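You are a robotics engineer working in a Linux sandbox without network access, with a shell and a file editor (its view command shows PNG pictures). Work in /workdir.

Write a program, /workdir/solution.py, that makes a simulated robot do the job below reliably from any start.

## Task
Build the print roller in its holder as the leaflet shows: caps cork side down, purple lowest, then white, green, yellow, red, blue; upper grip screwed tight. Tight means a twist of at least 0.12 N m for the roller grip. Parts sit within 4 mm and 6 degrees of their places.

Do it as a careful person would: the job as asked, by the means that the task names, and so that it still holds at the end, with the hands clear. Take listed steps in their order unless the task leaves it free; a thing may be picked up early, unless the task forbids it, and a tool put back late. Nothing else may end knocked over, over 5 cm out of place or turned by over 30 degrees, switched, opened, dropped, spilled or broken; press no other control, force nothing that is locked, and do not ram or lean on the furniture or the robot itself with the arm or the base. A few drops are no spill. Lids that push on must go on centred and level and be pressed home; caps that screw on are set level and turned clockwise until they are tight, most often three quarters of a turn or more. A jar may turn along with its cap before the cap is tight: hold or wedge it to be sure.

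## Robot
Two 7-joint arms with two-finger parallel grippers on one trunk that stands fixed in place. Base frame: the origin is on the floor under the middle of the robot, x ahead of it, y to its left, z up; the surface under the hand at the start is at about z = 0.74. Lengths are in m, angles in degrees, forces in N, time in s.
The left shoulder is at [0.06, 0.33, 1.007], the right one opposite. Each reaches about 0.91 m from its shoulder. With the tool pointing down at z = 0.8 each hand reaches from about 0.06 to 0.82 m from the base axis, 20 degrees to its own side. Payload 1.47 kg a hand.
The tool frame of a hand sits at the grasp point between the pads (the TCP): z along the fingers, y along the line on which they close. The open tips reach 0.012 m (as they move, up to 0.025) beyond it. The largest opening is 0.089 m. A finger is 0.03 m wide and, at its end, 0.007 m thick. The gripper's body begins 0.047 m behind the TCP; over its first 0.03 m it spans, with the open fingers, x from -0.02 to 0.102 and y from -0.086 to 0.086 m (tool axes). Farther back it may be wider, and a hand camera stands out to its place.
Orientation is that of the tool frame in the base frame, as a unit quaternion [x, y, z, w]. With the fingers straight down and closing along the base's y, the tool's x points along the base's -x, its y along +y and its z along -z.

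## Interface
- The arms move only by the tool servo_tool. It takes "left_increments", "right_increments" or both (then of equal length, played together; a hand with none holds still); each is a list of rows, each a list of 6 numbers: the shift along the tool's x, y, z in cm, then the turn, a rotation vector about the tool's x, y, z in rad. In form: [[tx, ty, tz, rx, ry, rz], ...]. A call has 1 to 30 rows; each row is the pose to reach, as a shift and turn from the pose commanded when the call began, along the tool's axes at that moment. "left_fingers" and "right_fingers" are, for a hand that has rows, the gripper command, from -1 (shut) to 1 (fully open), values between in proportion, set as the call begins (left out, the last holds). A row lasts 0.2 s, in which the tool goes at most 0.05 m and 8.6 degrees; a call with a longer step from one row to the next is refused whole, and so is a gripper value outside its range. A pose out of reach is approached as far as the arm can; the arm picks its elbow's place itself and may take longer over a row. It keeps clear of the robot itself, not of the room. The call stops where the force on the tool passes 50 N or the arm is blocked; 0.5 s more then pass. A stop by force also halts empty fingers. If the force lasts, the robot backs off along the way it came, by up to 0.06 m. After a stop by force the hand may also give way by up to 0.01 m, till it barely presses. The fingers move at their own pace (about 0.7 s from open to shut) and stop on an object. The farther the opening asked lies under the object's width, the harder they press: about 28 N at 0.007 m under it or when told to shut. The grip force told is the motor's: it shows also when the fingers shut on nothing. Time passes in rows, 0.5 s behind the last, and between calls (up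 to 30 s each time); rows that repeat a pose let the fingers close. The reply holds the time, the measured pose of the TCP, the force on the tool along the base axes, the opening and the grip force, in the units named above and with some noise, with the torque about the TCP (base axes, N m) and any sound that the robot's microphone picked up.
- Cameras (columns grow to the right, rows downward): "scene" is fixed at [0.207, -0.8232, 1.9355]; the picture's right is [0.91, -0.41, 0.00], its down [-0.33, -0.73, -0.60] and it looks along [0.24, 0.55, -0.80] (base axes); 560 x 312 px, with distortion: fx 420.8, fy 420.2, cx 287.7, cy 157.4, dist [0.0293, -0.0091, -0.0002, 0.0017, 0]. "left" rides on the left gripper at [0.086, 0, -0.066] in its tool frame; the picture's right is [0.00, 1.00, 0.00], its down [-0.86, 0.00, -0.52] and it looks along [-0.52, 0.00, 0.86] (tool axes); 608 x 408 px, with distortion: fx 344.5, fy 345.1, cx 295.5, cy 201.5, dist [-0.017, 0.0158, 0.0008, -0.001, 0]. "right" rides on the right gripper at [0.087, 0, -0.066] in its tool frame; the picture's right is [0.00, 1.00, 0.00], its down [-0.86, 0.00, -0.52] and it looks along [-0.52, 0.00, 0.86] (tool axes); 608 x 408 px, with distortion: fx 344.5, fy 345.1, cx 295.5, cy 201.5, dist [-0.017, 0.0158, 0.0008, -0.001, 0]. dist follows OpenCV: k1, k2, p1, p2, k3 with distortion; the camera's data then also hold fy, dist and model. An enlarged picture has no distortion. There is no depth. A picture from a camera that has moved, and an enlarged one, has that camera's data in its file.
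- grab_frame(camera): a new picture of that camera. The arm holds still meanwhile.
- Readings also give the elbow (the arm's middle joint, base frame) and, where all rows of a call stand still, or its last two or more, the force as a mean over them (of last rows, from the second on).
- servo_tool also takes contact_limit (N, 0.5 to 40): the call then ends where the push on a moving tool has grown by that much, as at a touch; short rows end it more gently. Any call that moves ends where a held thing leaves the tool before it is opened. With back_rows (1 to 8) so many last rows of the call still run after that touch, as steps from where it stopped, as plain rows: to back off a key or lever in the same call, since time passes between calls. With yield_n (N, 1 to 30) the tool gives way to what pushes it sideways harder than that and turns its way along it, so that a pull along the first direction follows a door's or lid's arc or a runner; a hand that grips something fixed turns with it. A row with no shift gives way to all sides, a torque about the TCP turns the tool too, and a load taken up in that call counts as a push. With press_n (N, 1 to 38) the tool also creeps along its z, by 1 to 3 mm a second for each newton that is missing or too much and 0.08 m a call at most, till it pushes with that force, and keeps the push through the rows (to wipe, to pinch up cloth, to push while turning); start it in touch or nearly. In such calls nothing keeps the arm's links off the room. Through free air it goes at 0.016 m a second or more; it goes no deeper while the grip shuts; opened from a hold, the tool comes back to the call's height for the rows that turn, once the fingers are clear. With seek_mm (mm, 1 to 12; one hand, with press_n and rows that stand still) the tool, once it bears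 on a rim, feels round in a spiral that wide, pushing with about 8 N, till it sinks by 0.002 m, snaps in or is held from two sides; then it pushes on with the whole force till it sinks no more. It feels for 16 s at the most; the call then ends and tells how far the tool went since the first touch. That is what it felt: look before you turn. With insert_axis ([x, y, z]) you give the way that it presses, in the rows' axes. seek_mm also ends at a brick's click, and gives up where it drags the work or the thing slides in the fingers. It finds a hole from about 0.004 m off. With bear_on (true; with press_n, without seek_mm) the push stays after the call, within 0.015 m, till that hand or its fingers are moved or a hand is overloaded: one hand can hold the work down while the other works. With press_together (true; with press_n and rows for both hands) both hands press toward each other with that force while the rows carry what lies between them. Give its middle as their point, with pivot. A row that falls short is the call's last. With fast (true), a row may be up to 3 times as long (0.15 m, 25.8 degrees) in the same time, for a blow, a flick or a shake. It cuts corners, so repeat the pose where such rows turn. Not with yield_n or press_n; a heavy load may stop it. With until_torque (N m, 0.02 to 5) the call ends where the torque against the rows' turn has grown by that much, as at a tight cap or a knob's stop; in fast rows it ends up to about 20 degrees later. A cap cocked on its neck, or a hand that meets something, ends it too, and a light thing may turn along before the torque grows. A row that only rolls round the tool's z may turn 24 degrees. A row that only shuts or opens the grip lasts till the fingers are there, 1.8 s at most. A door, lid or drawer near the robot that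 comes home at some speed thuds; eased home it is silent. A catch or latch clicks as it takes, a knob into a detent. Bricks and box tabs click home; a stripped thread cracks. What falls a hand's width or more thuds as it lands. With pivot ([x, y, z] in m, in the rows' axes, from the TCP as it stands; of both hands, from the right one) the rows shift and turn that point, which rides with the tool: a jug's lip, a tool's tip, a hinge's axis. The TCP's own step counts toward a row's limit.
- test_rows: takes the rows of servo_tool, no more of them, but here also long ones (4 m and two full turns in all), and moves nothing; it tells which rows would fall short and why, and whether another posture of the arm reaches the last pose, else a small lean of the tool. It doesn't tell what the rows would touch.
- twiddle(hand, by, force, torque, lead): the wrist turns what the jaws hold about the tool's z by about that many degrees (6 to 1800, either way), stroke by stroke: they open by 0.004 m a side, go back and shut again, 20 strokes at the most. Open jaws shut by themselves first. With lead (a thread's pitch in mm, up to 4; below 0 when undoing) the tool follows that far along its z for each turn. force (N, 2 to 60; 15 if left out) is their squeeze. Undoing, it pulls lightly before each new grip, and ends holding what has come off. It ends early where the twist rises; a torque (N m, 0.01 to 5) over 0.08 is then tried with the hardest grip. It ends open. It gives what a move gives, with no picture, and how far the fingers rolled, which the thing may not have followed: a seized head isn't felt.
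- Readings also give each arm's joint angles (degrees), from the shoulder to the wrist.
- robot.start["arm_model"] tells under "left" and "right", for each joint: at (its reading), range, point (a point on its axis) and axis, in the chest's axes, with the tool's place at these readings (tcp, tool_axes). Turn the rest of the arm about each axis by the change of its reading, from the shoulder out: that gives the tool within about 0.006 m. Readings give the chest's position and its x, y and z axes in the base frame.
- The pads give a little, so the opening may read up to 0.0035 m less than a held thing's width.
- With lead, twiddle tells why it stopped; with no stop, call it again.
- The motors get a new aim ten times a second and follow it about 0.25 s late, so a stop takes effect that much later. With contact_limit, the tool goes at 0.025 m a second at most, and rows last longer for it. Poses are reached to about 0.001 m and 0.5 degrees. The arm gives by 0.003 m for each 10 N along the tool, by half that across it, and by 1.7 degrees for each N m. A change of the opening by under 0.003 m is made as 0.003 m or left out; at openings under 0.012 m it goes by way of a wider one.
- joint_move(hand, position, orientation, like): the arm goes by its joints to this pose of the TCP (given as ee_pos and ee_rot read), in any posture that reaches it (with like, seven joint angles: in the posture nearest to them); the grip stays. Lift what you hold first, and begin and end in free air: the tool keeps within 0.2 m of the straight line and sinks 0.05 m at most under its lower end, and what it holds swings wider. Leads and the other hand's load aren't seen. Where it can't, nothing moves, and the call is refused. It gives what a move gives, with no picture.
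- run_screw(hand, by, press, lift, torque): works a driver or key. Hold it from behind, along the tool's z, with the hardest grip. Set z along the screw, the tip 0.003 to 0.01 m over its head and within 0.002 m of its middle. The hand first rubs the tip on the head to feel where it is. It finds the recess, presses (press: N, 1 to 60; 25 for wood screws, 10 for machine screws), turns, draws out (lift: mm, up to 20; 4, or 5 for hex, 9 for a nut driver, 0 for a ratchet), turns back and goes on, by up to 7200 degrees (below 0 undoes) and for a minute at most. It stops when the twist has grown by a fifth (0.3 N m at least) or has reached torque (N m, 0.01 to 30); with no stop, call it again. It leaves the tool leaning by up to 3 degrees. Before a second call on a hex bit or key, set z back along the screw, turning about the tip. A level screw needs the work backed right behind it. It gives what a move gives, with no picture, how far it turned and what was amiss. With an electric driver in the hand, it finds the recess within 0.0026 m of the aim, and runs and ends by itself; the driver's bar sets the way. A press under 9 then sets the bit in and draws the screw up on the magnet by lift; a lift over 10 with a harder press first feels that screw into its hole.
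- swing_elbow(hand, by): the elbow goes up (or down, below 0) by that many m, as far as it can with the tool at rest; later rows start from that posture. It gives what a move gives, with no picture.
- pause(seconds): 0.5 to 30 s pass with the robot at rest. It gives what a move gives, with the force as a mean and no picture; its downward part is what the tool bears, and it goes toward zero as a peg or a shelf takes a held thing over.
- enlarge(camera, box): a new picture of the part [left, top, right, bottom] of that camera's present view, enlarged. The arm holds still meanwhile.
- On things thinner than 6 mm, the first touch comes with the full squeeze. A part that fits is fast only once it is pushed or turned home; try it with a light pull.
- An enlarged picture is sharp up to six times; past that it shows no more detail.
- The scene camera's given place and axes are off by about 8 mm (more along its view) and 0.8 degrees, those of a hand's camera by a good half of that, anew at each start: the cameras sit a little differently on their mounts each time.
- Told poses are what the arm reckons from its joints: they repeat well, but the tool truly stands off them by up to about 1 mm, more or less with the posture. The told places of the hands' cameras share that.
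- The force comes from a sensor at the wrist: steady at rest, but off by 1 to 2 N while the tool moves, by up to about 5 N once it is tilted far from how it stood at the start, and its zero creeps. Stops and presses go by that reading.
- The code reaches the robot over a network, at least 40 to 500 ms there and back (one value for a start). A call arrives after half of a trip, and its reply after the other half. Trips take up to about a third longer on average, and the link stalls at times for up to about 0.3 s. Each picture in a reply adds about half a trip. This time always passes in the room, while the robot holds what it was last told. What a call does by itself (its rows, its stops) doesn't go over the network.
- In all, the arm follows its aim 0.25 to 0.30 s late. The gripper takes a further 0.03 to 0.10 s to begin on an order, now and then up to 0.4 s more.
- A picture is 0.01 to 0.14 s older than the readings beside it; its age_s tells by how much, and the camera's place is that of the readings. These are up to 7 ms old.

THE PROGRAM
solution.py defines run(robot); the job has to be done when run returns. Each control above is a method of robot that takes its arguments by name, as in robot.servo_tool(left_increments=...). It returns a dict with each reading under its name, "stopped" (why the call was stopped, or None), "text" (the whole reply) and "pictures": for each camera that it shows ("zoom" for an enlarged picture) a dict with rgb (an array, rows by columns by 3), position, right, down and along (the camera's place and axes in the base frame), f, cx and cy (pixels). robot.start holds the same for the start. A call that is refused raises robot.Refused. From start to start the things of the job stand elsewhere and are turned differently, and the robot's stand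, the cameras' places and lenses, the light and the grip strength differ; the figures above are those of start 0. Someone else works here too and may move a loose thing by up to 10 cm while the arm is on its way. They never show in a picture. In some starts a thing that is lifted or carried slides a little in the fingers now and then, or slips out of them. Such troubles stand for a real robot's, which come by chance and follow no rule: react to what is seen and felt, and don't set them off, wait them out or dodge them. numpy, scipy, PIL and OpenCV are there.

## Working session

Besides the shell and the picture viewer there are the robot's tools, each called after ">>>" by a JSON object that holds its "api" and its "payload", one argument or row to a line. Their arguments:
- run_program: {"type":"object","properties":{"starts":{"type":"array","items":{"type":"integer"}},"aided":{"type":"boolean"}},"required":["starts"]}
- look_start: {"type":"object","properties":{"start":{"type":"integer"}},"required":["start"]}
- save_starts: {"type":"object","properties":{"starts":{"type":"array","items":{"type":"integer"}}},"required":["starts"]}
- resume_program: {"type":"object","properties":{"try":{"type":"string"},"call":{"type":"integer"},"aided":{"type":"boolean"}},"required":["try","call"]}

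Start 0 reads:
time_s: 0.0
left_ee_pos: [0.486, 0.1145, 0.9954]
left_ee_rot: [0.0, 1.0, 0.0, 0.0]
left_ft_force: [0.0, 0.0, 0.0]
left_moment: [0.0, 0.0, 0.0]
left_opening: 0.0887
left_gripper_force: 0.1
left_joint angles: [19.3, 0.4, 7.6, 111.7, 0.0, 67.8, -153.1]
left_elbow: [0.1091, 0.3061, 1.2999]
right_ee_pos: [0.44, -0.2151, 1.0473]
right_ee_rot: [-0.001, 1.0, 0.0, -0.001]
right_ft_force: [0.0, 0.0, 0.0]
right_moment: [0.0, 0.0, 0.0]
right_opening: 0.0887
right_gripper_force: 0.0
right_joint angles: [98.3, -43.3, -58.7, 117.6, -35.8, 88.8, -131.0]
right_elbow: [0.1309, -0.503, 1.239]
chest position: [0.0001, -0.0002, 1.0069]
chest axes: [[1.0, 0.0004, 0.0], [-0.0004, 1.0, 0.0], [0.0, 0.0, 1.0]]
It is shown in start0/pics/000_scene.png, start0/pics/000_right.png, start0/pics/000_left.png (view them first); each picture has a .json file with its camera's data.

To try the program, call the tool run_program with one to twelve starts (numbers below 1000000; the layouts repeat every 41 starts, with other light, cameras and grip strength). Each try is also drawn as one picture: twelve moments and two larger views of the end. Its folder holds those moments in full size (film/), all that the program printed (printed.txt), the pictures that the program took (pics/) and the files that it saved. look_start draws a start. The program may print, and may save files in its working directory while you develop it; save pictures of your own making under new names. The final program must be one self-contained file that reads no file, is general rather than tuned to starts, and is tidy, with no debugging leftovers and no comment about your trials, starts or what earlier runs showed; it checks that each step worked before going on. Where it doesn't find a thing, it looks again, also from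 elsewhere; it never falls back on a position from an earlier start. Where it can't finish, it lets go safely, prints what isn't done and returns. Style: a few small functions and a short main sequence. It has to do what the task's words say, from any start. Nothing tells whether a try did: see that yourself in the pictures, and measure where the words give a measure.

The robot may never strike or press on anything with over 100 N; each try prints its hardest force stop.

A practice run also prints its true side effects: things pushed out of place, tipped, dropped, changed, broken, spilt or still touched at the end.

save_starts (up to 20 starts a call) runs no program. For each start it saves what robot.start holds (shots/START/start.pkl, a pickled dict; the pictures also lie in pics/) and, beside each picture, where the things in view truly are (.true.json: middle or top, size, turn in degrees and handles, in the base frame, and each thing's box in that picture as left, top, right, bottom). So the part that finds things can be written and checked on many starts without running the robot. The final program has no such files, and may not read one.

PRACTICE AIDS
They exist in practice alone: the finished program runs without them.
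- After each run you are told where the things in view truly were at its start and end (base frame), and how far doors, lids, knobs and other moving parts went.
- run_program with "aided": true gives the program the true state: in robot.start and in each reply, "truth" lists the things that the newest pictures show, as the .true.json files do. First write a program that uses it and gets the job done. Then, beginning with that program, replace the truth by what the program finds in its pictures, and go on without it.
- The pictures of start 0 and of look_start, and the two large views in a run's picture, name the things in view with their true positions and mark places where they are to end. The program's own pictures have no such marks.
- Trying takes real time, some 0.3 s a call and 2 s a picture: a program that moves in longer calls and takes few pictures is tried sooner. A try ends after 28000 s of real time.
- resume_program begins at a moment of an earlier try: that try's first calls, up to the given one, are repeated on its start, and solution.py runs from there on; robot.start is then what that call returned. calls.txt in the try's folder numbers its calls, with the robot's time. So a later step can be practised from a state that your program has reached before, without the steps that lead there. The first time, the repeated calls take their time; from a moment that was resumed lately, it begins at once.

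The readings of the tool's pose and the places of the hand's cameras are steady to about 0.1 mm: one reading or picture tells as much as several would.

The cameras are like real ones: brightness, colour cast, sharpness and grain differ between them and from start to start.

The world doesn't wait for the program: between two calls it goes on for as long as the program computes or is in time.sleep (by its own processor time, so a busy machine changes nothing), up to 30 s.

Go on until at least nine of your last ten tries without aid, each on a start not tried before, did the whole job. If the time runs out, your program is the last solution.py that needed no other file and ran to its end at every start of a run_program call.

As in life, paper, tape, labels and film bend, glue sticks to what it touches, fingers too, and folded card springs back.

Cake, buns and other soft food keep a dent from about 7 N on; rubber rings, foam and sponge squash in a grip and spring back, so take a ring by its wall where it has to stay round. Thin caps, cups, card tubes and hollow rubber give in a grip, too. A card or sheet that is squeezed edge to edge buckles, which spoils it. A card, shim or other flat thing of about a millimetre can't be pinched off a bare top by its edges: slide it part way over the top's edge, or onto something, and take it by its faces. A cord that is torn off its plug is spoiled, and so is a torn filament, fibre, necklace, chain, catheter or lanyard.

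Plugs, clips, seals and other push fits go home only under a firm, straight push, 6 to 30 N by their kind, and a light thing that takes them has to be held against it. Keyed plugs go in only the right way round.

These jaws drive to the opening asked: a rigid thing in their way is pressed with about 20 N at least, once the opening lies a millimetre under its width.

```bash
cd /workdir; ls -laR . | head -50; cat start0/pics/*.json; nproc; free -g; python3 -c "import cv2, scipy, numpy, sys; print(cv2.__version__, scipy.__version__, numpy.__version__, sys.version)"
```

```text
.:
total 16
drwxr-xr-x  4 agent agent 4096 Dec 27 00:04 .
drwxr-xr-x 22 root  root  4096 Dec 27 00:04 ..
drwxr-xr-x  2 agent agent 4096 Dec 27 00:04 pics
drwxr-xr-x  3 agent agent 4096 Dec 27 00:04 start0

./pics:
total 8
drwxr-xr-x 2 agent agent 4096 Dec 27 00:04 .
drwxr-xr-x 4 agent agent 4096 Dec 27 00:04 ..

./start0:
total 12
drwxr-xr-x 3 agent agent 4096 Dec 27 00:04 .
drwxr-xr-x 4 agent agent 4096 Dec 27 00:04 ..
drwxr-xr-x 2 agent agent 4096 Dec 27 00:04 pics

./start0/pics:
total 944
drwxr-xr-x 2 agent agent   4096 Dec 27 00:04 .
drwxr-xr-x 3 agent agent   4096 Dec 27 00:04 ..
-rw-r--r-- 1 agent agent    266 Jan  1  1970 000_left.json
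-rw-r--r-- 1 agent agent 345350 Jan  1  1970 000_left.png
-rw-r--r-- 1 agent agent    271 Jan  1  1970 000_right.json
-rw-r--r-- 1 agent agent 337064 Jan  1  1970 000_right.png
-rw-r--r-- 1 agent agent    271 Jan  1  1970 000_scene.json
-rw-r--r-- 1 agent agent 256446 Jan  1  1970 000_scene.png
{"position": [0.3989, 0.1135, 1.0603], "right": [-0.0001, 1.0, 0.0002], "down": [0.856, -0.0, 0.517], "along": [0.517, 0.0003, -0.856], "f": 344.5, "cx": 295.5, "cy": 201.5, "fy": 345.1, "dist": [-0.017, 0.0158, 0.0008, -0.001, 0], "model": "radial", "age_s": 0.116}{"position": [0.3538, -0.2154, 1.1143], "right": [-0.0007, 1.0, 0.0008], "down": [0.8572, 0.0002, 0.515], "along": [0.515, 0.0011, -0.8572], "f": 344.5, "cx": 295.5, "cy": 201.5, "fy": 345.1, "dist": [-0.017, 0.0158, 0.0008, -0.001, 0], "model": "radial", "age_s": 0.103}{"position": [0.207, -0.8232, 1.9355], "right": [0.9131, -0.4077, 0.0], "down": [-0.3261, -0.7305, -0.6], "along": [0.2446, 0.5479, -0.8], "f": 420.8, "cx": 287.7, "cy": 157.4, "fy": 420.2, "dist": [0.0293, -0.0091, -0.0002, 0.0017, 0], "model": "radial", "age_s": 0.103}2
               total        used        free      shared  buff/cache   available
Mem:               3           0           3           0           0           3
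Swap:              0           0           0
4.12.0 1.16.1 2.3.5 3.13.15 (main, Aug  5 2026, 12:25:43) [GCC 15.3.0]
```

View /workdir/start0/pics/000_scene.png

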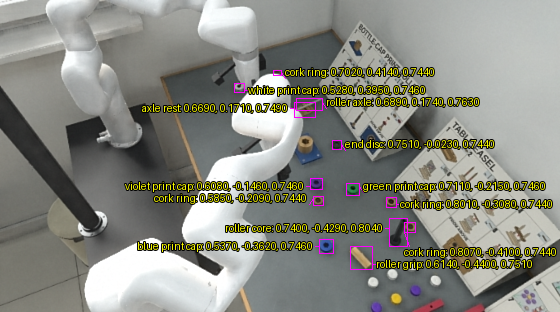

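View /workdir/start0/pics/000_right.png

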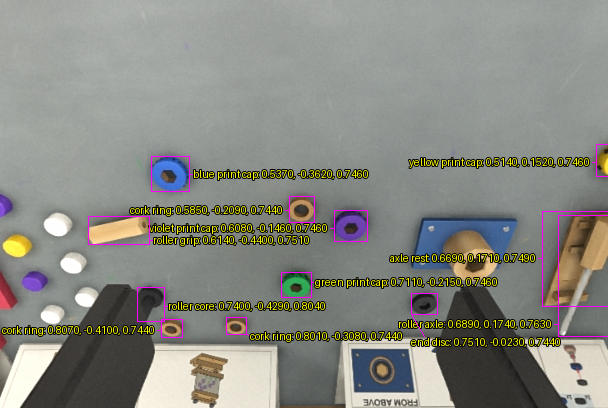

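View /workdir/start0/pics/000_left.png

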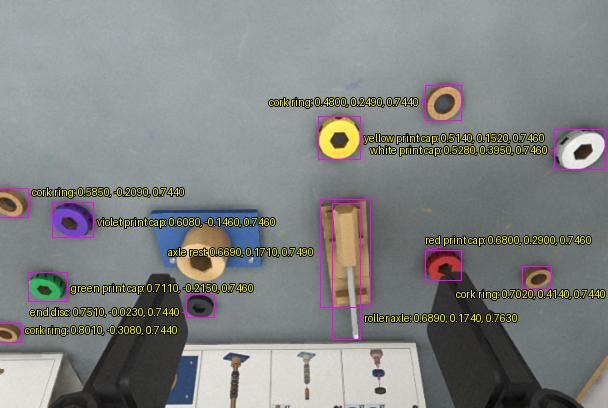

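>>> {"api": "save_starts", "payload": {
  "starts": [0,1,2,3,4,5,6,7,8,9,10,11,12,13,14,15,16,17,18,19]
}}

```text
shots/0: start.pkl, pics/000_scene.true.json, pics/000_right.true.json, pics/000_left.true.json
shots/1: start.pkl, pics/000_scene.true.json, pics/000_right.true.json, pics/000_left.true.json
shots/2: start.pkl, pics/000_scene.true.json, pics/000_right.true.json, pics/000_left.true.json
shots/3: start.pkl, pics/000_scene.true.json, pics/000_right.true.json, pics/000_left.true.json
shots/4: start.pkl, pics/000_scene.true.json, pics/000_right.true.json, pics/000_left.true.json
shots/5: start.pkl, pics/000_scene.true.json, pics/000_right.true.json, pics/000_left.true.json
shots/6: start.pkl, pics/000_scene.true.json, pics/000_right.true.json, pics/000_left.true.json
shots/7: start.pkl, pics/000_scene.true.json, pics/000_right.true.json, pics/000_left.true.json
shots/8: start.pkl, pics/000_scene.true.json, pics/000_right.true.json, pics/000_left.true.json
shots/9: start.pkl, pics/000_scene.true.json, pics/000_right.true.json, pics/000_left.true.json
shots/10: start.pkl, pics/000_scene.true.json, pics/000_right.true.json, pics/000_left.true.json
shots/11: start.pkl, pics/000_scene.true.json, pics/000_right.true.json, pics/000_left.true.json
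shots/12: start.pkl, pics/000_scene.true.json, pics/000_right.true.json, pics/000_left.true.json
shots/13: start.pkl, pics/000_scene.true.json, pics/000_right.true.json, pics/000_left.true.json
shots/14: start.pkl, pics/000_scene.true.json, pics/000_right.true.json, pics/000_left.true.json
shots/15: start.pkl, pics/000_scene.true.json, pics/000_right.true.json, pics/000_left.true.json
shots/16: start.pkl, pics/000_scene.true.json, pics/000_right.true.json, pics/000_left.true.json
shots/17: start.pkl, pics/000_scene.true.json, pics/000_right.true.json, pics/000_left.true.json
shots/18: start.pkl, pics/000_scene.true.json, pics/000_right.true.json, pics/000_left.true.json
shots/19: start.pkl, pics/000_scene.true.json, pics/000_right.true.json, pics/000_left.true.json
```

```bash
cd /workdir; ls shots/0 shots/0/pics; for c in scene left right; do echo $c; python3 -c "
import json
d=json.load(open('shots/0/pics/000_$c.true.json'))
if isinstance(d,dict):
    for k,v in d.items(): print(k,v)
else:
    for v in d: print(v)
"; done; python3 -c "
import pickle
s=pickle.load(open('shots/0/start.pkl','rb'))
for k,v in s.items():
    if k=='pictures':
        for c,p in v.items(): print(c,{a:(b if a!='rgb' else b.shape) for a,b in p.items()})
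    else: print(k,v)
"
```

```text
shots/0:
pics
start.pkl

shots/0/pics:
000_left.json
000_left.png
000_left.true.json
000_right.json
000_right.png
000_right.true.json
000_scene.json
000_scene.png
000_scene.true.json
scene
time_s 0.0
things [{'name': 'roller axle', 'centre': [0.689, 0.174, 0.763], 'size': [0.022, 0.025, 0.209], 'yaw': -172.0, 'tilt': 90, 'foot_top_z': [0.752, 0.774], 'box': [296, 98, 322, 110]}, {'name': 'roller core', 'centre': [0.74, -0.429, 0.804], 'size': [0.036, 0.036, 0.129], 'yaw': -24.0, 'tilt': 0, 'foot_top_z': [0.74, 0.869], 'box': [389, 218, 407, 246]}, {'name': 'violet print cap', 'centre': [0.608, -0.146, 0.746], 'size': [0.041, 0.042, 0.012], 'yaw': 178.0, 'tilt': 0, 'foot_top_z': [0.74, 0.752], 'box': [310, 178, 322, 189]}, {'name': 'cork ring', 'centre': [0.585, -0.209, 0.744], 'size': [0.031, 0.031, 0.008], 'yaw': -7.0, 'tilt': 0, 'foot_top_z': [0.74, 0.748], 'box': [313, 196, 323, 205]}, {'name': 'white print cap', 'centre': [0.528, 0.395, 0.746], 'size': [0.041, 0.042, 0.012], 'yaw': -57.0, 'tilt': 0, 'foot_top_z': [0.74, 0.752], 'box': [234, 83, 244, 92]}, {'name': 'cork ring', 'centre': [0.702, 0.414, 0.744], 'size': [0.031, 0.031, 0.008], 'yaw': 147.0, 'tilt': 0, 'foot_top_z': [0.74, 0.748], 'box': [273, 70, 281, 75]}, {'name': 'green print cap', 'centre': [0.711, -0.215, 0.746], 'size': [0.041, 0.042, 0.012], 'yaw': 104.0, 'tilt': 0, 'foot_top_z': [0.74, 0.752], 'box': [346, 183, 359, 195]}, {'name': 'cork ring', 'centre': [0.801, -0.308, 0.744], 'size': [0.031, 0.031, 0.008], 'yaw': 147.0, 'tilt': 0, 'foot_top_z': [0.74, 0.748], 'box': [386, 197, 396, 207]}, {'name': 'yellow print cap', 'centre': [0.514, 0.152, 0.746], 'size': [0.041, 0.042, 0.012], 'yaw': -117.0, 'tilt': 0, 'foot_top_z': [0.74, 0.752]}, {'name': 'cork ring', 'centre':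 [0.48, 0.249, 0.744], 'size': [0.031, 0.031, 0.008], 'yaw': 12.0, 'tilt': 0, 'foot_top_z': [0.74, 0.748]}, {'name': 'red print cap', 'centre': [0.68, 0.29, 0.746], 'size': [0.041, 0.042, 0.012], 'yaw': 93.0, 'tilt': 0, 'foot_top_z': [0.74, 0.752]}, {'name': 'cork ring', 'centre': [0.807, -0.41, 0.744], 'size': [0.031, 0.031, 0.008], 'yaw': -110.0, 'tilt': 0, 'foot_top_z': [0.74, 0.748], 'box': [404, 222, 415, 232]}, {'name': 'blue print cap', 'centre': [0.537, -0.362, 0.746], 'size': [0.041, 0.042, 0.012], 'yaw': 179.0, 'tilt': 0, 'foot_top_z': [0.74, 0.752], 'box': [319, 239, 333, 253]}, {'name': 'end disc', 'centre': [0.751, -0.023, 0.744], 'size': [0.035, 0.036, 0.008], 'yaw': -7.0, 'tilt': 0, 'foot_top_z': [0.74, 0.748], 'box': [332, 140, 341, 149]}, {'name': 'roller grip', 'centre': [0.614, -0.44, 0.751], 'size': [0.022, 0.025, 0.07], 'yaw': -76.0, 'tilt': 90, 'foot_top_z': [0.74, 0.762], 'box': [350, 246, 372, 269]}, {'name': 'axle rest', 'centre': [0.669, 0.171, 0.749], 'size': [0.05, 0.16, 0.019], 'yaw': -82.0, 'tilt': 0, 'foot_top_z': [0.74, 0.759], 'box': [294, 102, 315, 117]}]
left
time_s 0.0
things [{'name': 'roller axle', 'centre': [0.689, 0.174, 0.763], 'size': [0.022, 0.025, 0.209], 'yaw': -172.0, 'tilt': 90, 'foot_top_z': [0.752, 0.774], 'box': [332, 203, 360, 339]}, {'name': 'roller core', 'centre': [0.74, -0.429, 0.804], 'size': [0.036, 0.036, 0.129], 'yaw': -24.0, 'tilt': 0, 'foot_top_z': [0.74, 0.869]}, {'name': 'violet print cap', 'centre': [0.608, -0.146, 0.746], 'size': [0.041, 0.042, 0.012], 'yaw': 178.0, 'tilt': 0, 'foot_top_z': [0.74, 0.752], 'box': [52, 202, 93, 237]}, {'name': 'cork ring', 'centre': [0.585, -0.209, 0.744], 'size': [0.031, 0.031, 0.008], 'yaw': -7.0, 'tilt': 0, 'foot_top_z': [0.74, 0.748], 'box': [-9, 188, 28, 217]}, {'name':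 'white print cap', 'centre': [0.528, 0.395, 0.746], 'size': [0.041, 0.042, 0.012], 'yaw': -57.0, 'tilt': 0, 'foot_top_z': [0.74, 0.752], 'box': [554, 129, 605, 169]}, {'name': 'cork ring', 'centre': [0.702, 0.414, 0.744], 'size': [0.031, 0.031, 0.008], 'yaw': 147.0, 'tilt': 0, 'foot_top_z': [0.74, 0.748], 'box': [522, 266, 551, 288]}, {'name': 'green print cap', 'centre': [0.711, -0.215, 0.746], 'size': [0.041, 0.042, 0.012], 'yaw': 104.0, 'tilt': 0, 'foot_top_z': [0.74, 0.752], 'box': [28, 272, 67, 301]}, {'name': 'cork ring', 'centre': [0.801, -0.308, 0.744], 'size': [0.031, 0.031, 0.008], 'yaw': 147.0, 'tilt': 0, 'foot_top_z': [0.74, 0.748], 'box': [-8, 323, 21, 342]}, {'name': 'yellow print cap', 'centre': [0.514, 0.152, 0.746], 'size': [0.041, 0.042, 0.012], 'yaw': -117.0, 'tilt': 0, 'foot_top_z': [0.74, 0.752], 'box': [318, 116, 360, 159]}, {'name': 'cork ring', 'centre': [0.48, 0.249, 0.744], 'size': [0.031, 0.031, 0.008], 'yaw': 12.0, 'tilt': 0, 'foot_top_z': [0.74, 0.748], 'box': [425, 85, 461, 120]}, {'name': 'red print cap', 'centre': [0.68, 0.29, 0.746], 'size': [0.041, 0.042, 0.012], 'yaw': 93.0, 'tilt': 0, 'foot_top_z': [0.74, 0.752], 'box': [425, 250, 461, 280]}, {'name': 'cork ring', 'centre': [0.807, -0.41, 0.744], 'size': [0.031, 0.031, 0.008], 'yaw': -110.0, 'tilt': 0, 'foot_top_z': [0.74, 0.748]}, {'name': 'blue print cap', 'centre': [0.537, -0.362, 0.746], 'size': [0.041, 0.042, 0.012], 'yaw': 179.0, 'tilt': 0, 'foot_top_z': [0.74, 0.752]}, {'name': 'end disc', 'centre': [0.751, -0.023, 0.744], 'size': [0.035, 0.036, 0.008], 'yaw': -7.0, 'tilt': 0, 'foot_top_z': [0.74, 0.748], 'box': [186, 294, 214, 317]}, {'name': 'roller grip', 'centre': [0.614, -0.44, 0.751], 'size': [0.022, 0.025, 0.07], 'yaw': -76.0, 'tilt': 90, 'foot_top_z': [0.74, 0.762]}, {'name':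 'axle rest', 'centre': [0.669, 0.171, 0.749], 'size': [0.05, 0.16, 0.019], 'yaw': -82.0, 'tilt': 0, 'foot_top_z': [0.74, 0.759], 'box': [320, 199, 370, 307]}]
right
time_s 0.0
things [{'name': 'roller axle', 'centre': [0.689, 0.174, 0.763], 'size': [0.022, 0.025, 0.209], 'yaw': -172.0, 'tilt': 90, 'foot_top_z': [0.752, 0.774], 'box': [558, 215, 611, 336]}, {'name': 'roller core', 'centre': [0.74, -0.429, 0.804], 'size': [0.036, 0.036, 0.129], 'yaw': -24.0, 'tilt': 0, 'foot_top_z': [0.74, 0.869], 'box': [137, 287, 164, 321]}, {'name': 'violet print cap', 'centre': [0.608, -0.146, 0.746], 'size': [0.041, 0.042, 0.012], 'yaw': 178.0, 'tilt': 0, 'foot_top_z': [0.74, 0.752], 'box': [334, 210, 367, 241]}, {'name': 'cork ring', 'centre': [0.585, -0.209, 0.744], 'size': [0.031, 0.031, 0.008], 'yaw': -7.0, 'tilt': 0, 'foot_top_z': [0.74, 0.748], 'box': [289, 196, 314, 222]}, {'name': 'white print cap', 'centre': [0.528, 0.395, 0.746], 'size': [0.041, 0.042, 0.012], 'yaw': -57.0, 'tilt': 0, 'foot_top_z': [0.74, 0.752]}, {'name': 'cork ring', 'centre': [0.702, 0.414, 0.744], 'size': [0.031, 0.031, 0.008], 'yaw': 147.0, 'tilt': 0, 'foot_top_z': [0.74, 0.748]}, {'name': 'green print cap', 'centre': [0.711, -0.215, 0.746], 'size': [0.041, 0.042, 0.012], 'yaw': 104.0, 'tilt': 0, 'foot_top_z': [0.74, 0.752], 'box': [281, 272, 311, 297]}, {'name': 'cork ring', 'centre': [0.801, -0.308, 0.744], 'size': [0.031, 0.031, 0.008], 'yaw': 147.0, 'tilt': 0, 'foot_top_z': [0.74, 0.748], 'box': [226, 317, 246, 334]}, {'name': 'yellow print cap', 'centre': [0.514, 0.152, 0.746], 'size': [0.041, 0.042, 0.012], 'yaw': -117.0, 'tilt': 0, 'foot_top_z': [0.74, 0.752], 'box': [596, 144, 610, 176]}, {'name': 'cork ring', 'centre': [0.48, 0.249, 0.744], 'size': [0.031, 0.031, 0.008], 'yaw': 12.0, 'tilt': 0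, 'foot_top_z': [0.74, 0.748]}, {'name': 'red print cap', 'centre': [0.68, 0.29, 0.746], 'size': [0.041, 0.042, 0.012], 'yaw': 93.0, 'tilt': 0, 'foot_top_z': [0.74, 0.752]}, {'name': 'cork ring', 'centre': [0.807, -0.41, 0.744], 'size': [0.031, 0.031, 0.008], 'yaw': -110.0, 'tilt': 0, 'foot_top_z': [0.74, 0.748], 'box': [161, 319, 182, 337]}, {'name': 'blue print cap', 'centre': [0.537, -0.362, 0.746], 'size': [0.041, 0.042, 0.012], 'yaw': 179.0, 'tilt': 0, 'foot_top_z': [0.74, 0.752], 'box': [151, 156, 189, 191]}, {'name': 'end disc', 'centre': [0.751, -0.023, 0.744], 'size': [0.035, 0.036, 0.008], 'yaw': -7.0, 'tilt': 0, 'foot_top_z': [0.74, 0.748], 'box': [411, 293, 437, 314]}, {'name': 'roller grip', 'centre': [0.614, -0.44, 0.751], 'size': [0.022, 0.025, 0.07], 'yaw': -76.0, 'tilt': 90, 'foot_top_z': [0.74, 0.762], 'box': [88, 216, 149, 244]}, {'name': 'axle rest', 'centre': [0.669, 0.171, 0.749], 'size': [0.05, 0.16, 0.019], 'yaw': -82.0, 'tilt': 0, 'foot_top_z': [0.74, 0.759], 'box': [542, 211, 611, 306]}]
stopped None
text time_s: 0.0
left_ee_pos: [0.486, 0.1145, 0.9954]
left_ee_rot: [0.0, 1.0, 0.0, 0.0]
left_ft_force: [0.0, 0.0, 0.0]
left_moment: [0.0, 0.0, 0.0]
left_opening: 0.0887
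left_gripper_force: 0.1
left_joint angles: [19.3, 0.4, 7.6, 111.7, 0.0, 67.8, -153.1]
left_elbow: [0.1091, 0.3061, 1.2999]
right_ee_pos: [0.44, -0.2151, 1.0473]
right_ee_rot: [-0.001, 1.0, 0.0, -0.001]
right_ft_force: [0.0, 0.0, 0.0]
right_moment: [0.0, 0.0, 0.0]
right_opening: 0.0887
right_gripper_force: 0.0
right_joint angles: [98.3, -43.3, -58.7, 117.6, -35.8, 88.8, -131.0]
right_elbow: [0.1309, -0.503, 1.239]
chest position: [0.0001, -0.0002, 1.0069]
chest axes: [[1.0, 0.0004, 0.0], [-0.0004, 1.0, 0.0], [0.0, 0.0, 1.0]]
time_s 0.0
left_ee_pos [0.486, 0.1145, 0.9954]
left_ee_rot [0.0, 1.0, 0.0, 0.0]
left_ft_force [0.0, 0.0, 0.0]
left_moment [0.0, 0.0, 0.0]
left_opening 0.0887
left_gripper_force 0.1
left_joint angles [19.3, 0.4, 7.6, 111.7, 0.0, 67.8, -153.1]
left_elbow [0.1091, 0.3061, 1.2999]
right_ee_pos [0.44, -0.2151, 1.0473]
right_ee_rot [-0.001, 1.0, 0.0, -0.001]
right_ft_force [0.0, 0.0, 0.0]
right_moment [0.0, 0.0, 0.0]
right_opening 0.0887
right_gripper_force 0.0
right_joint angles [98.3, -43.3, -58.7, 117.6, -35.8, 88.8, -131.0]
right_elbow [0.1309, -0.503, 1.239]
chest position [0.0001, -0.0002, 1.0069]
chest axes [[1.0, 0.0004, 0.0], [-0.0004, 1.0, 0.0], [0.0, 0.0, 1.0]]
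scene {'position': array([ 0.207 , -0.8232,  1.9355]), 'right': array([ 0.9131, -0.4077,  0.    ]), 'down': array([-0.3261, -0.7305, -0.6   ]), 'along': array([ 0.2446,  0.5479, -0.8   ]), 'f': 420.8, 'cx': 287.7, 'cy': 157.4, 'fy': 420.2, 'dist': array([ 0.0293, -0.0091, -0.0002,  0.0017,  0.    ]), 'model': 'radial', 'age_s': 0.103, 'rgb': (312, 560, 3)}
right {'position': array([ 0.3538, -0.2154,  1.1143]), 'right': array([-7.e-04,  1.e+00,  8.e-04]), 'down': array([8.572e-01, 2.000e-04, 5.150e-01]), 'along': array([ 0.515 ,  0.0011, -0.8572]), 'f': 344.5, 'cx': 295.5, 'cy': 201.5, 'fy': 345.1, 'dist': array([-0.017 ,  0.0158,  0.0008, -0.001 ,  0.    ]), 'model': 'radial', 'age_s': 0.103, 'rgb': (408, 608, 3)}
left {'position': array([0.3989, 0.1135, 1.0603]), 'right': array([-1.e-04,  1.e+00,  2.e-04]), 'down': array([ 0.856, -0.   ,  0.517]), 'along': array([ 5.17e-01,  3.00e-04, -8.56e-01]), 'f': 344.5, 'cx': 295.5, 'cy': 201.5, 'fy': 345.1, 'dist': array([-0.017 ,  0.0158,  0.0008, -0.001 ,  0.    ]), 'model': 'radial', 'age_s': 0.116, 'rgb': (408, 608, 3)}
arm_model {'left': {'at': [19.32, 0.44, 7.55, 111.75, -0.05, 67.76, -153.09], 'range': [[-175.0, 175.0], [-116.0, 118.0], [-175.0, 175.0], [-3.0, 181.0], [-175.0, 175.0], [-95.0, 178.0], [-175.0, 175.0]], 'point': [[0.06, 0.33, 0.0], [0.06, 0.33, 0.0], [0.0621, 0.3293, 0.293], [0.109, 0.3055, 0.2926], [0.4179, 0.1489, 0.235], [0.4179, 0.1489, 0.235], [0.4858, 0.1144, 0.1381]], 'axis': [[0.0, 0.0, -1.0], [0.3309, 0.9437, 0.0], [-0.0072, 0.0025, -1.0], [0.452, 0.892, -0.001], [-0.8258, 0.4189, 0.3776], [0.4523, 0.8919, -0.0002], [-0.0008, 0.0006, 1.0]], 'slides': [False, False, False, False, False, False, False], 'tcp': [0.4859, 0.1143, -0.0117], 'tool_axes': [[-1.0, -0.0004, -0.0008], [-0.0004, 1.0, -0.0006], [0.0008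, -0.0006, -1.0]]}, 'right': {'at': [98.33, -43.28, -58.75, 117.59, -35.83, 88.78, -131.0], 'range': [[-175.0, 175.0], [-116.0, 118.0], [-175.0, 175.0], [-3.0, 181.0], [-175.0, 175.0], [-95.0, 178.0], [-175.0, 175.0]], 'point': [[0.06, -0.33, 0.0], [0.06, -0.33, 0.0], [0.0891, -0.5287, 0.2133], [0.1306, -0.5026, 0.232], [0.3903, -0.2727, 0.2872], [0.3903, -0.2727, 0.2872], [0.44, -0.2153, 0.1902]], 'axis': [[0.0, 0.0, 1.0], [-0.9894, -0.1449, 0.0], [0.0993, -0.6783, 0.728], [-0.6035, 0.5407, 0.5861], [0.6552, 0.7552, -0.0219], [-0.7553, 0.6554, 0.001], [-0.0012, 0.0001, -1.0]], 'slides': [False, False, False, False, False, False, False], 'tcp': [0.4398, -0.2153, 0.0404], 'tool_axes': [[-1.0, -0.0009, 0.0012], [-0.0009, 1.0, 0.0001], [-0.0012, 0.0001, -1.0]]}}
```

>>> {"api": "save_starts", "payload": {
  "starts": [20,21,22,23,24,25,26,27,28,29]
}}

```text
shots/20: start.pkl, pics/000_scene.true.json, pics/000_right.true.json, pics/000_left.true.json
shots/21: start.pkl, pics/000_scene.true.json, pics/000_right.true.json, pics/000_left.true.json
shots/22: start.pkl, pics/000_scene.true.json, pics/000_right.true.json, pics/000_left.true.json
shots/23: start.pkl, pics/000_scene.true.json, pics/000_right.true.json, pics/000_left.true.json
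shots/24: start.pkl, pics/000_scene.true.json, pics/000_right.true.json, pics/000_left.true.json
shots/25: start.pkl, pics/000_scene.true.json, pics/000_right.true.json, pics/000_left.true.json
shots/26: start.pkl, pics/000_scene.true.json, pics/000_right.true.json, pics/000_left.true.json
shots/27: start.pkl, pics/000_scene.true.json, pics/000_right.true.json, pics/000_left.true.json
shots/28: start.pkl, pics/000_scene.true.json, pics/000_right.true.json, pics/000_left.true.json
shots/29: start.pkl, pics/000_scene.true.json, pics/000_right.true.json, pics/000_left.true.json
```

```bash
cd /workdir; mkdir -p v; cat > mont.py <<'E'
import sys, cv2, numpy as np
def mont(files, out, cols=3, scale=1.0):
    ims=[cv2.imread(f) if isinstance(f,str) else f for f in files]
    ims=[cv2.resize(i,None,fx=scale,fy=scale,interpolation=cv2.INTER_CUBIC if scale>1 else cv2.INTER_AREA) for i in ims]
    h=max(i.shape[0] for i in ims); w=max(i.shape[1] for i in ims)
    rows=(len(ims)+cols-1)//cols
    M=np.zeros((rows*h,cols*w,3),np.uint8)
    for k,i in enumerate(ims):
        M[k//cols*h:k//cols*h+i.shape[0],k%cols*w:k%cols*w+i.shape[1]]=i
    cv2.imwrite(out,M)
if __name__=='__main__':
    mont(sys.argv[4:],sys.argv[1],int(sys.argv[2]),float(sys.argv[3]))
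E
python3 mont.py v/a.png 3 1 $(for s in 0 1 2 3; do for c in scene right left; do echo shots/$s/pics/000_$c.png; done; done)
python3 - <<'E'
import json
for s in range(30):
    d=json.load(open(f'shots/{s}/pics/000_scene.true.json'))['things']
    print(s, ' | '.join(f"{t['name'].replace(' print cap','').replace('roller ','').replace('cork ','')} {t['centre'][0]:.2f},{t['centre'][1]:.2f}"+(f",z{t['centre'][2]:.3f},y{t['yaw']:.0f}" if 'roller' in t['name'] else '')+(f",t{t['tilt']}" if t['tilt'] else '') for t in d))
E
```

```text
0 axle 0.69,0.17,z0.763,y-172,t90 | core 0.74,-0.43,z0.804,y-24 | violet 0.61,-0.15 | ring 0.58,-0.21 | white 0.53,0.40 | ring 0.70,0.41 | green 0.71,-0.21 | ring 0.80,-0.31 | yellow 0.51,0.15 | ring 0.48,0.25 | red 0.68,0.29 | ring 0.81,-0.41 | blue 0.54,-0.36 | end disc 0.75,-0.02 | grip 0.61,-0.44,z0.751,y-76,t90 | axle rest 0.67,0.17
1 axle 0.62,0.21,z0.763,y-176,t90 | core 0.51,-0.22,z0.804,y17 | violet 0.49,-0.37 | ring 0.71,0.02 | white 0.56,0.29 | ring 0.75,0.39 | green 0.73,-0.20 | ring 0.74,-0.11 | yellow 0.50,0.13 | ring 0.74,0.28 | red 0.69,0.10 | ring 0.61,-0.09 | blue 0.52,-0.04 | end disc 0.65,0.39 | grip 0.65,-0.17,z0.751,y-27,t90 | axle rest 0.60,0.21
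2 axle 0.69,0.26,z0.763,y-161,t90 | core 0.64,-0.07,z0.804,y-36 | violet 0.79,-0.15 | ring 0.69,0.01 | white 0.90,0.49 | ring 0.44,0.18 | green 0.66,-0.21 | ring 0.56,-0.01 | yellow 0.77,0.37 | ring 0.44,0.30 | red 0.49,0.07 | ring 0.74,-0.23 | blue 0.77,0.05 | end disc 0.62,0.40 | grip 0.76,0.15,z0.751,y-70,t90 | violet bottle cap 0.58,-0.48
3 axle 0.56,0.14,z0.763,y-169,t90 | core 0.64,-0.46,z0.804,y-96 | violet 0.58,-0.19 | ring 0.75,0.01 | white 0.77,0.29 | ring 0.62,0.29 | green 0.50,-0.17 | ring 0.64,-0.39 | yellow 0.49,0.01 | ring 0.46,0.28 | red 0.70,0.24 | ring 0.71,-0.12 | blue 0.66,0.05 | end disc 0.87,0.28 | grip 0.52,-0.29,z0.751,y-122,t90 | axle rest 0.55,0.14
4 axle 0.69,0.16,z0.763,y-179,t90 | core 0.59,-0.36,z0.804,y35 | violet 0.76,-0.33 | ring 0.65,-0.21 | white 0.74,0.00 | ring 0.81,0.35 | green 0.46,0.01 | ring 0.69,-0.09 | yellow 0.71,0.23 | ring 0.51,0.24 | red 0.74,0.09 | ring 0.57,0.10 | blue 0.54,-0.02 | end disc 0.71,0.32 | grip 0.59,-0.27,z0.751,y-85,t90 | axle rest 0.67,0.16
5 axle 0.61,0.19,z0.763,y175,t90 | core 0.75,0.05,z0.804,y167 | violet 0.66,-0.27 | ring 0.75,-0.33 | white 0.72,0.13 | ring 0.86,0.31 | green 0.50,-0.07 | ring 0.64,-0.36 | yellow 0.46,0.10 | ring 0.46,0.20 | red 0.47,0.32 | ring 0.57,-0.08 | blue 0.74,-0.02 | end disc 0.68,0.46 | grip 0.54,-0.17,z0.751,y174,t90 | axle rest 0.59,0.20
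6 axle 0.62,0.21,z0.763,y-174,t90 | core 0.46,0.13,z0.804,y-89 | violet 0.70,-0.05 | ring 0.47,0.20 | white 0.42,0.30 | ring 0.72,0.13 | green 0.68,-0.19 | ring 0.63,-0.30 | yellow 0.46,0.01 | ring 0.70,0.04 | red 0.74,0.33 | ring 0.72,-0.13 | blue 0.72,-0.30 | end disc 0.66,0.12 | grip 0.51,-0.07,z0.751,y-90,t90 | axle rest 0.60,0.21
7 axle 0.63,0.08,z0.763,y161,t90 | core 0.71,-0.09,z0.804,y-116 | violet 0.61,-0.41 | ring 0.68,-0.03 | white 0.45,0.35 | ring 0.45,0.14 | green 0.53,-0.30 | ring 0.53,-0.16 | yellow 0.87,0.26 | ring 0.71,0.30 | red 0.71,0.19 | ring 0.49,0.08 | blue 0.62,-0.21 | end disc 0.49,0.26 | grip 0.63,-0.30,z0.751,y108,t90 | axle rest 0.61,0.09
8 axle 0.64,0.30,z0.763,y179,t90 | core 0.67,-0.10,z0.804,y-66 | violet 0.70,0.15 | ring 0.70,0.03 | white 0.49,0.33 | ring 0.48,0.25 | green 0.53,-0.17 | ring 0.53,-0.03 | yellow 0.86,0.52 | ring 0.72,0.22 | red 0.63,0.43 | ring 0.73,-0.16 | blue 0.61,0.04 | end disc 0.69,0.50 | grip 0.67,-0.27,z0.751,y51,t90 | axle rest 0.62,0.30
9 axle 0.60,0.15,z0.763,y-169,t90 | core 0.45,-0.10,z0.804,y4 | violet 0.58,-0.33 | ring 0.52,0.06 | white 0.41,0.02 | ring 0.56,0.28 | green 0.61,-0.42 | ring 0.73,-0.30 | yellow 0.42,0.23 | ring 0.70,0.33 | red 0.70,-0.09 | ring 0.75,-0.44 | blue 0.69,0.04 | end disc 0.79,0.24 | grip 0.69,-0.21,z0.751,y37,t90 | violet bottle cap 0.53,-0.63
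10 axle 0.62,0.20,z0.763,y-180,t90 | core 0.44,0.12,z0.804,y113 | violet 0.63,-0.16 | ring 0.61,-0.26 | white 0.53,0.41 | ring 0.68,0.10 | green 0.53,-0.07 | ring 0.63,-0.06 | yellow 0.36,0.23 | ring 0.86,0.34 | red 0.63,0.40 | ring 0.73,-0.17 | blue 0.67,0.03 | end disc 0.58,0.30 | grip 0.75,0.01,z0.751,y1,t90 | axle rest 0.60,0.20
11 axle 0.52,0.20,z0.763,y-144,t90 | core 0.71,-0.05,z0.804,y112 | violet 0.67,-0.18 | ring 0.52,-0.22 | white 0.79,0.47 | ring 0.72,0.15 | green 0.46,0.02 | ring 0.54,-0.34 | yellow 0.39,0.33 | ring 0.68,0.02 | red 0.83,0.36 | ring 0.52,-0.11 | blue 0.66,-0.39 | end disc 0.50,0.42 | grip 0.75,0.07,z0.751,y-7,t90 | white bottle cap 0.62,-0.47
12 axle 0.62,0.23,z0.763,y-177,t90 | core 0.72,-0.00,z0.804,y74 | violet 0.57,-0.09 | ring 0.53,-0.21 | white 0.50,0.29 | ring 0.41,0.05 | green 0.66,-0.09 | ring 0.63,-0.34 | yellow 0.43,0.26 | ring 0.74,0.39 | red 0.48,0.02 | ring 0.74,-0.36 | blue 0.68,0.08 | end disc 0.73,0.14 | grip 0.54,-0.37,z0.751,y-101,t90 | axle rest 0.60,0.23
13 axle 0.62,0.10,z0.763,y175,t90 | core 0.72,-0.10,z0.804,y-175 | violet 0.59,-0.33 | ring 0.49,-0.03 | white 0.65,0.28 | ring 0.49,0.20 | green 0.51,-0.14 | ring 0.54,-0.26 | yellow 0.38,0.17 | ring 0.63,0.03 | red 0.70,-0.01 | ring 0.59,-0.17 | blue 0.68,-0.16 | end disc 0.71,0.20 | grip 0.50,-0.40,z0.751,y172,t90 | axle rest 0.60,0.10
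14 axle 0.62,0.04,z0.763,y-175,t90 | core 0.56,-0.39,z0.804,y-69 | violet 0.72,-0.14 | ring 0.73,-0.22 | white 0.46,0.08 | ring 0.72,0.29 | green 0.65,-0.25 | ring 0.62,-0.35 | yellow 0.62,0.14 | ring 0.47,-0.08 | red 0.77,0.23 | ring 0.54,-0.52 | blue 0.69,-0.06 | end disc 0.56,0.30 | grip 0.69,-0.51,z0.751,y-175,t90 | axle rest 0.60,0.04
15 axle 0.62,0.22,z0.763,y-180,t90 | core 0.63,-0.19,z0.804,y117 | violet 0.73,-0.23 | ring 0.65,-0.07 | white 0.52,0.32 | ring 0.43,-0.01 | green 0.74,-0.30 | ring 0.50,-0.11 | yellow 0.80,0.48 | ring 0.67,0.15 | red 0.82,0.35 | ring 0.50,0.14 | blue 0.51,-0.04 | end disc 0.64,0.32 | grip 0.73,-0.12,z0.751,y-22,t90 | axle rest 0.60,0.22
16 axle 0.64,0.21,z0.763,y-167,t90 | core 0.46,0.08,z0.804,y37 | violet 0.54,-0.30 | ring 0.54,-0.09 | white 0.77,0.32 | ring 0.55,0.29 | green 0.66,0.06 | ring 0.72,-0.17 | yellow 0.46,0.21 | ring 0.64,-0.05 | red 0.60,0.47 | ring 0.56,-0.23 | blue 0.70,-0.26 | end disc 0.69,0.32 | grip 0.74,0.09,z0.751,y71,t90 | axle rest 0.62,0.20
17 axle 0.58,0.21,z0.763,y153,t90 | core 0.72,-0.01,z0.804,y97 | violet 0.56,-0.14 | ring 0.48,-0.02 | white 0.43,0.37 | ring 0.71,0.46 | green 0.73,0.08 | ring 0.65,-0.12 | yellow 0.66,0.09 | ring 0.76,0.23 | red 0.88,0.37 | ring 0.59,-0.29 | blue 0.68,-0.21 | end disc 0.51,0.04 | grip 0.61,-0.37,z0.751,y-74,t90 | axle rest 0.56,0.22
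18 axle 0.62,0.20,z0.763,y-168,t90 | core 0.73,-0.22,z0.804,y67 | violet 0.55,-0.05 | ring 0.50,0.04 | white 0.71,-0.01 | ring 0.47,0.23 | green 0.54,-0.27 | ring 0.60,-0.38 | yellow 0.69,0.30 | ring 0.69,0.39 | red 0.66,0.10 | ring 0.44,0.12 | blue 0.67,-0.29 | end disc 0.77,0.47 | grip 0.61,-0.14,z0.751,y-85,t90 | axle rest 0.60,0.19
19 axle 0.66,0.33,z0.763,y-172,t90 | core 0.59,0.03,z0.804,y-12 | violet 0.46,0.11 | ring 0.55,-0.17 | white 0.70,0.20 | ring 0.61,0.59 | green 0.69,-0.29 | ring 0.63,-0.06 | yellow 0.42,0.39 | ring 0.45,0.19 | red 0.67,0.13 | ring 0.73,0.10 | blue 0.62,-0.26 | end disc 0.65,0.43 | grip 0.71,-0.05,z0.751,y-72,t90 | white bottle cap 0.56,-0.37
20 axle 0.64,0.15,z0.763,y177,t90 | core 0.79,-0.14,z0.804,y58 | violet 0.63,-0.12 | ring 0.75,0.05 | white 0.72,0.22 | ring 0.56,0.02 | green 0.73,-0.36 | ring 0.55,-0.27 | yellow 0.81,-0.02 | ring 0.54,0.23 | red 0.56,0.37 | ring 0.61,-0.33 | blue 0.55,-0.06 | end disc 0.70,0.40 | grip 0.75,-0.26,z0.751,y118,t90 | axle rest 0.62,0.15
21 axle 0.67,0.23,z0.763,y-175,t90 | core 0.73,0.08,z0.804,y14 | violet 0.55,-0.34 | ring 0.67,-0.01 | white 0.57,0.31 | ring 0.88,0.42 | green 0.74,-0.13 | ring 0.57,-0.26 | yellow 0.50,0.15 | ring 0.64,0.13 | red 0.37,0.31 | ring 0.69,-0.32 | blue 0.51,-0.05 | end disc 0.68,0.35 | grip 0.64,-0.12,z0.751,y113,t90 | axle rest 0.65,0.23
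22 axle 0.61,0.13,z0.763,y168,t90 | core 0.59,-0.33,z0.804,y163 | violet 0.61,-0.23 | ring 0.73,0.05 | white 0.54,0.22 | ring 0.84,0.30 | green 0.70,-0.13 | ring 0.74,-0.07 | yellow 0.80,-0.00 | ring 0.49,0.33 | red 0.63,0.25 | ring 0.52,0.04 | blue 0.62,-0.44 | end disc 0.69,0.37 | grip 0.79,-0.25,z0.751,y-100,t90 | axle rest 0.60,0.13
23 axle 0.59,0.23,z0.763,y-178,t90 | core 0.55,-0.04,z0.804,y-32 | violet 0.49,-0.36 | ring 0.70,-0.10 | white 0.57,0.34 | ring 0.50,0.09 | green 0.55,-0.12 | ring 0.62,-0.32 | yellow 0.56,0.49 | ring 0.43,0.31 | red 0.62,-0.07 | ring 0.42,0.07 | blue 0.62,-0.24 | end disc 0.72,0.13 | grip 0.73,-0.38,z0.751,y-161,t90 | axle rest 0.57,0.23
24 axle 0.62,0.27,z0.763,y-178,t90 | core 0.54,-0.30,z0.804,y-27 | violet 0.56,-0.11 | ring 0.62,-0.04 | white 0.80,0.14 | ring 0.62,0.33 | green 0.75,-0.02 | ring 0.75,-0.12 | yellow 0.53,0.07 | ring 0.52,0.13 | red 0.73,0.07 | ring 0.56,-0.01 | blue 0.59,-0.22 | end disc 0.51,0.49 | grip 0.77,-0.25,z0.751,y43,t90 | axle rest 0.60,0.27
25 axle 0.63,0.13,z0.763,y-160,t90 | core 0.70,0.02,z0.804,y-123 | violet 0.52,-0.23 | ring 0.48,0.05 | white 0.34,0.15 | ring 0.74,0.27 | green 0.59,-0.23 | ring 0.74,-0.46 | yellow 0.51,0.42 | ring 0.57,0.24 | red 0.44,-0.03 | ring 0.52,-0.12 | blue 0.64,-0.30 | end disc 0.84,0.34 | grip 0.71,-0.08,z0.751,y-88,t90 | axle rest 0.61,0.13
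26 axle 0.63,0.23,z0.763,y-162,t90 | core 0.64,-0.39,z0.804,y28 | violet 0.71,-0.21 | ring 0.55,-0.07 | white 0.39,0.27 | ring 0.75,0.40 | green 0.55,-0.14 | ring 0.62,-0.15 | yellow 0.68,0.05 | ring 0.75,0.02 | red 0.83,0.43 | ring 0.49,0.10 | blue 0.59,-0.31 | end disc 0.74,0.15 | grip 0.66,-0.05,z0.751,y20,t90 | axle rest 0.61,0.23
27 axle 0.51,0.15,z0.763,y163,t90 | core 0.70,-0.07,z0.804,y-113 | violet 0.61,-0.41 | ring 0.71,0.10 | white 0.67,0.22 | ring 0.56,0.34 | green 0.53,-0.16 | ring 0.61,-0.34 | yellow 0.84,0.35 | ring 0.70,0.34 | red 0.50,0.03 | ring 0.55,-0.29 | blue 0.64,-0.22 | end disc 0.39,0.28 | grip 0.50,-0.08,z0.751,y168,t90 | axle rest 0.49,0.16
28 axle 0.69,0.29,z0.763,y164,t90 | core 0.67,-0.18,z0.804,y14 | violet 0.64,-0.03 | ring 0.69,-0.12 | white 0.47,0.40 | ring 0.77,0.50 | green 0.74,-0.19 | ring 0.55,-0.23 | yellow 0.41,0.22 | ring 0.83,0.38 | red 0.80,0.10 | ring 0.77,-0.10 | blue 0.75,-0.34 | end disc 0.72,0.07 | grip 0.66,-0.28,z0.751,y-120,t90 | axle rest 0.68,0.29
29 axle 0.62,0.22,z0.763,y-176,t90 | core 0.70,-0.05,z0.804,y22 | violet 0.68,-0.20 | ring 0.60,-0.19 | white 0.74,0.34 | ring 0.49,0.12 | green 0.49,-0.01 | ring 0.73,0.03 | yellow 0.55,0.50 | ring 0.69,0.41 | red 0.41,0.17 | ring 0.51,-0.34 | blue 0.51,-0.23 | end disc 0.69,0.52 | grip 0.69,-0.38,z0.751,y13,t90 | axle rest 0.60,0.22
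```

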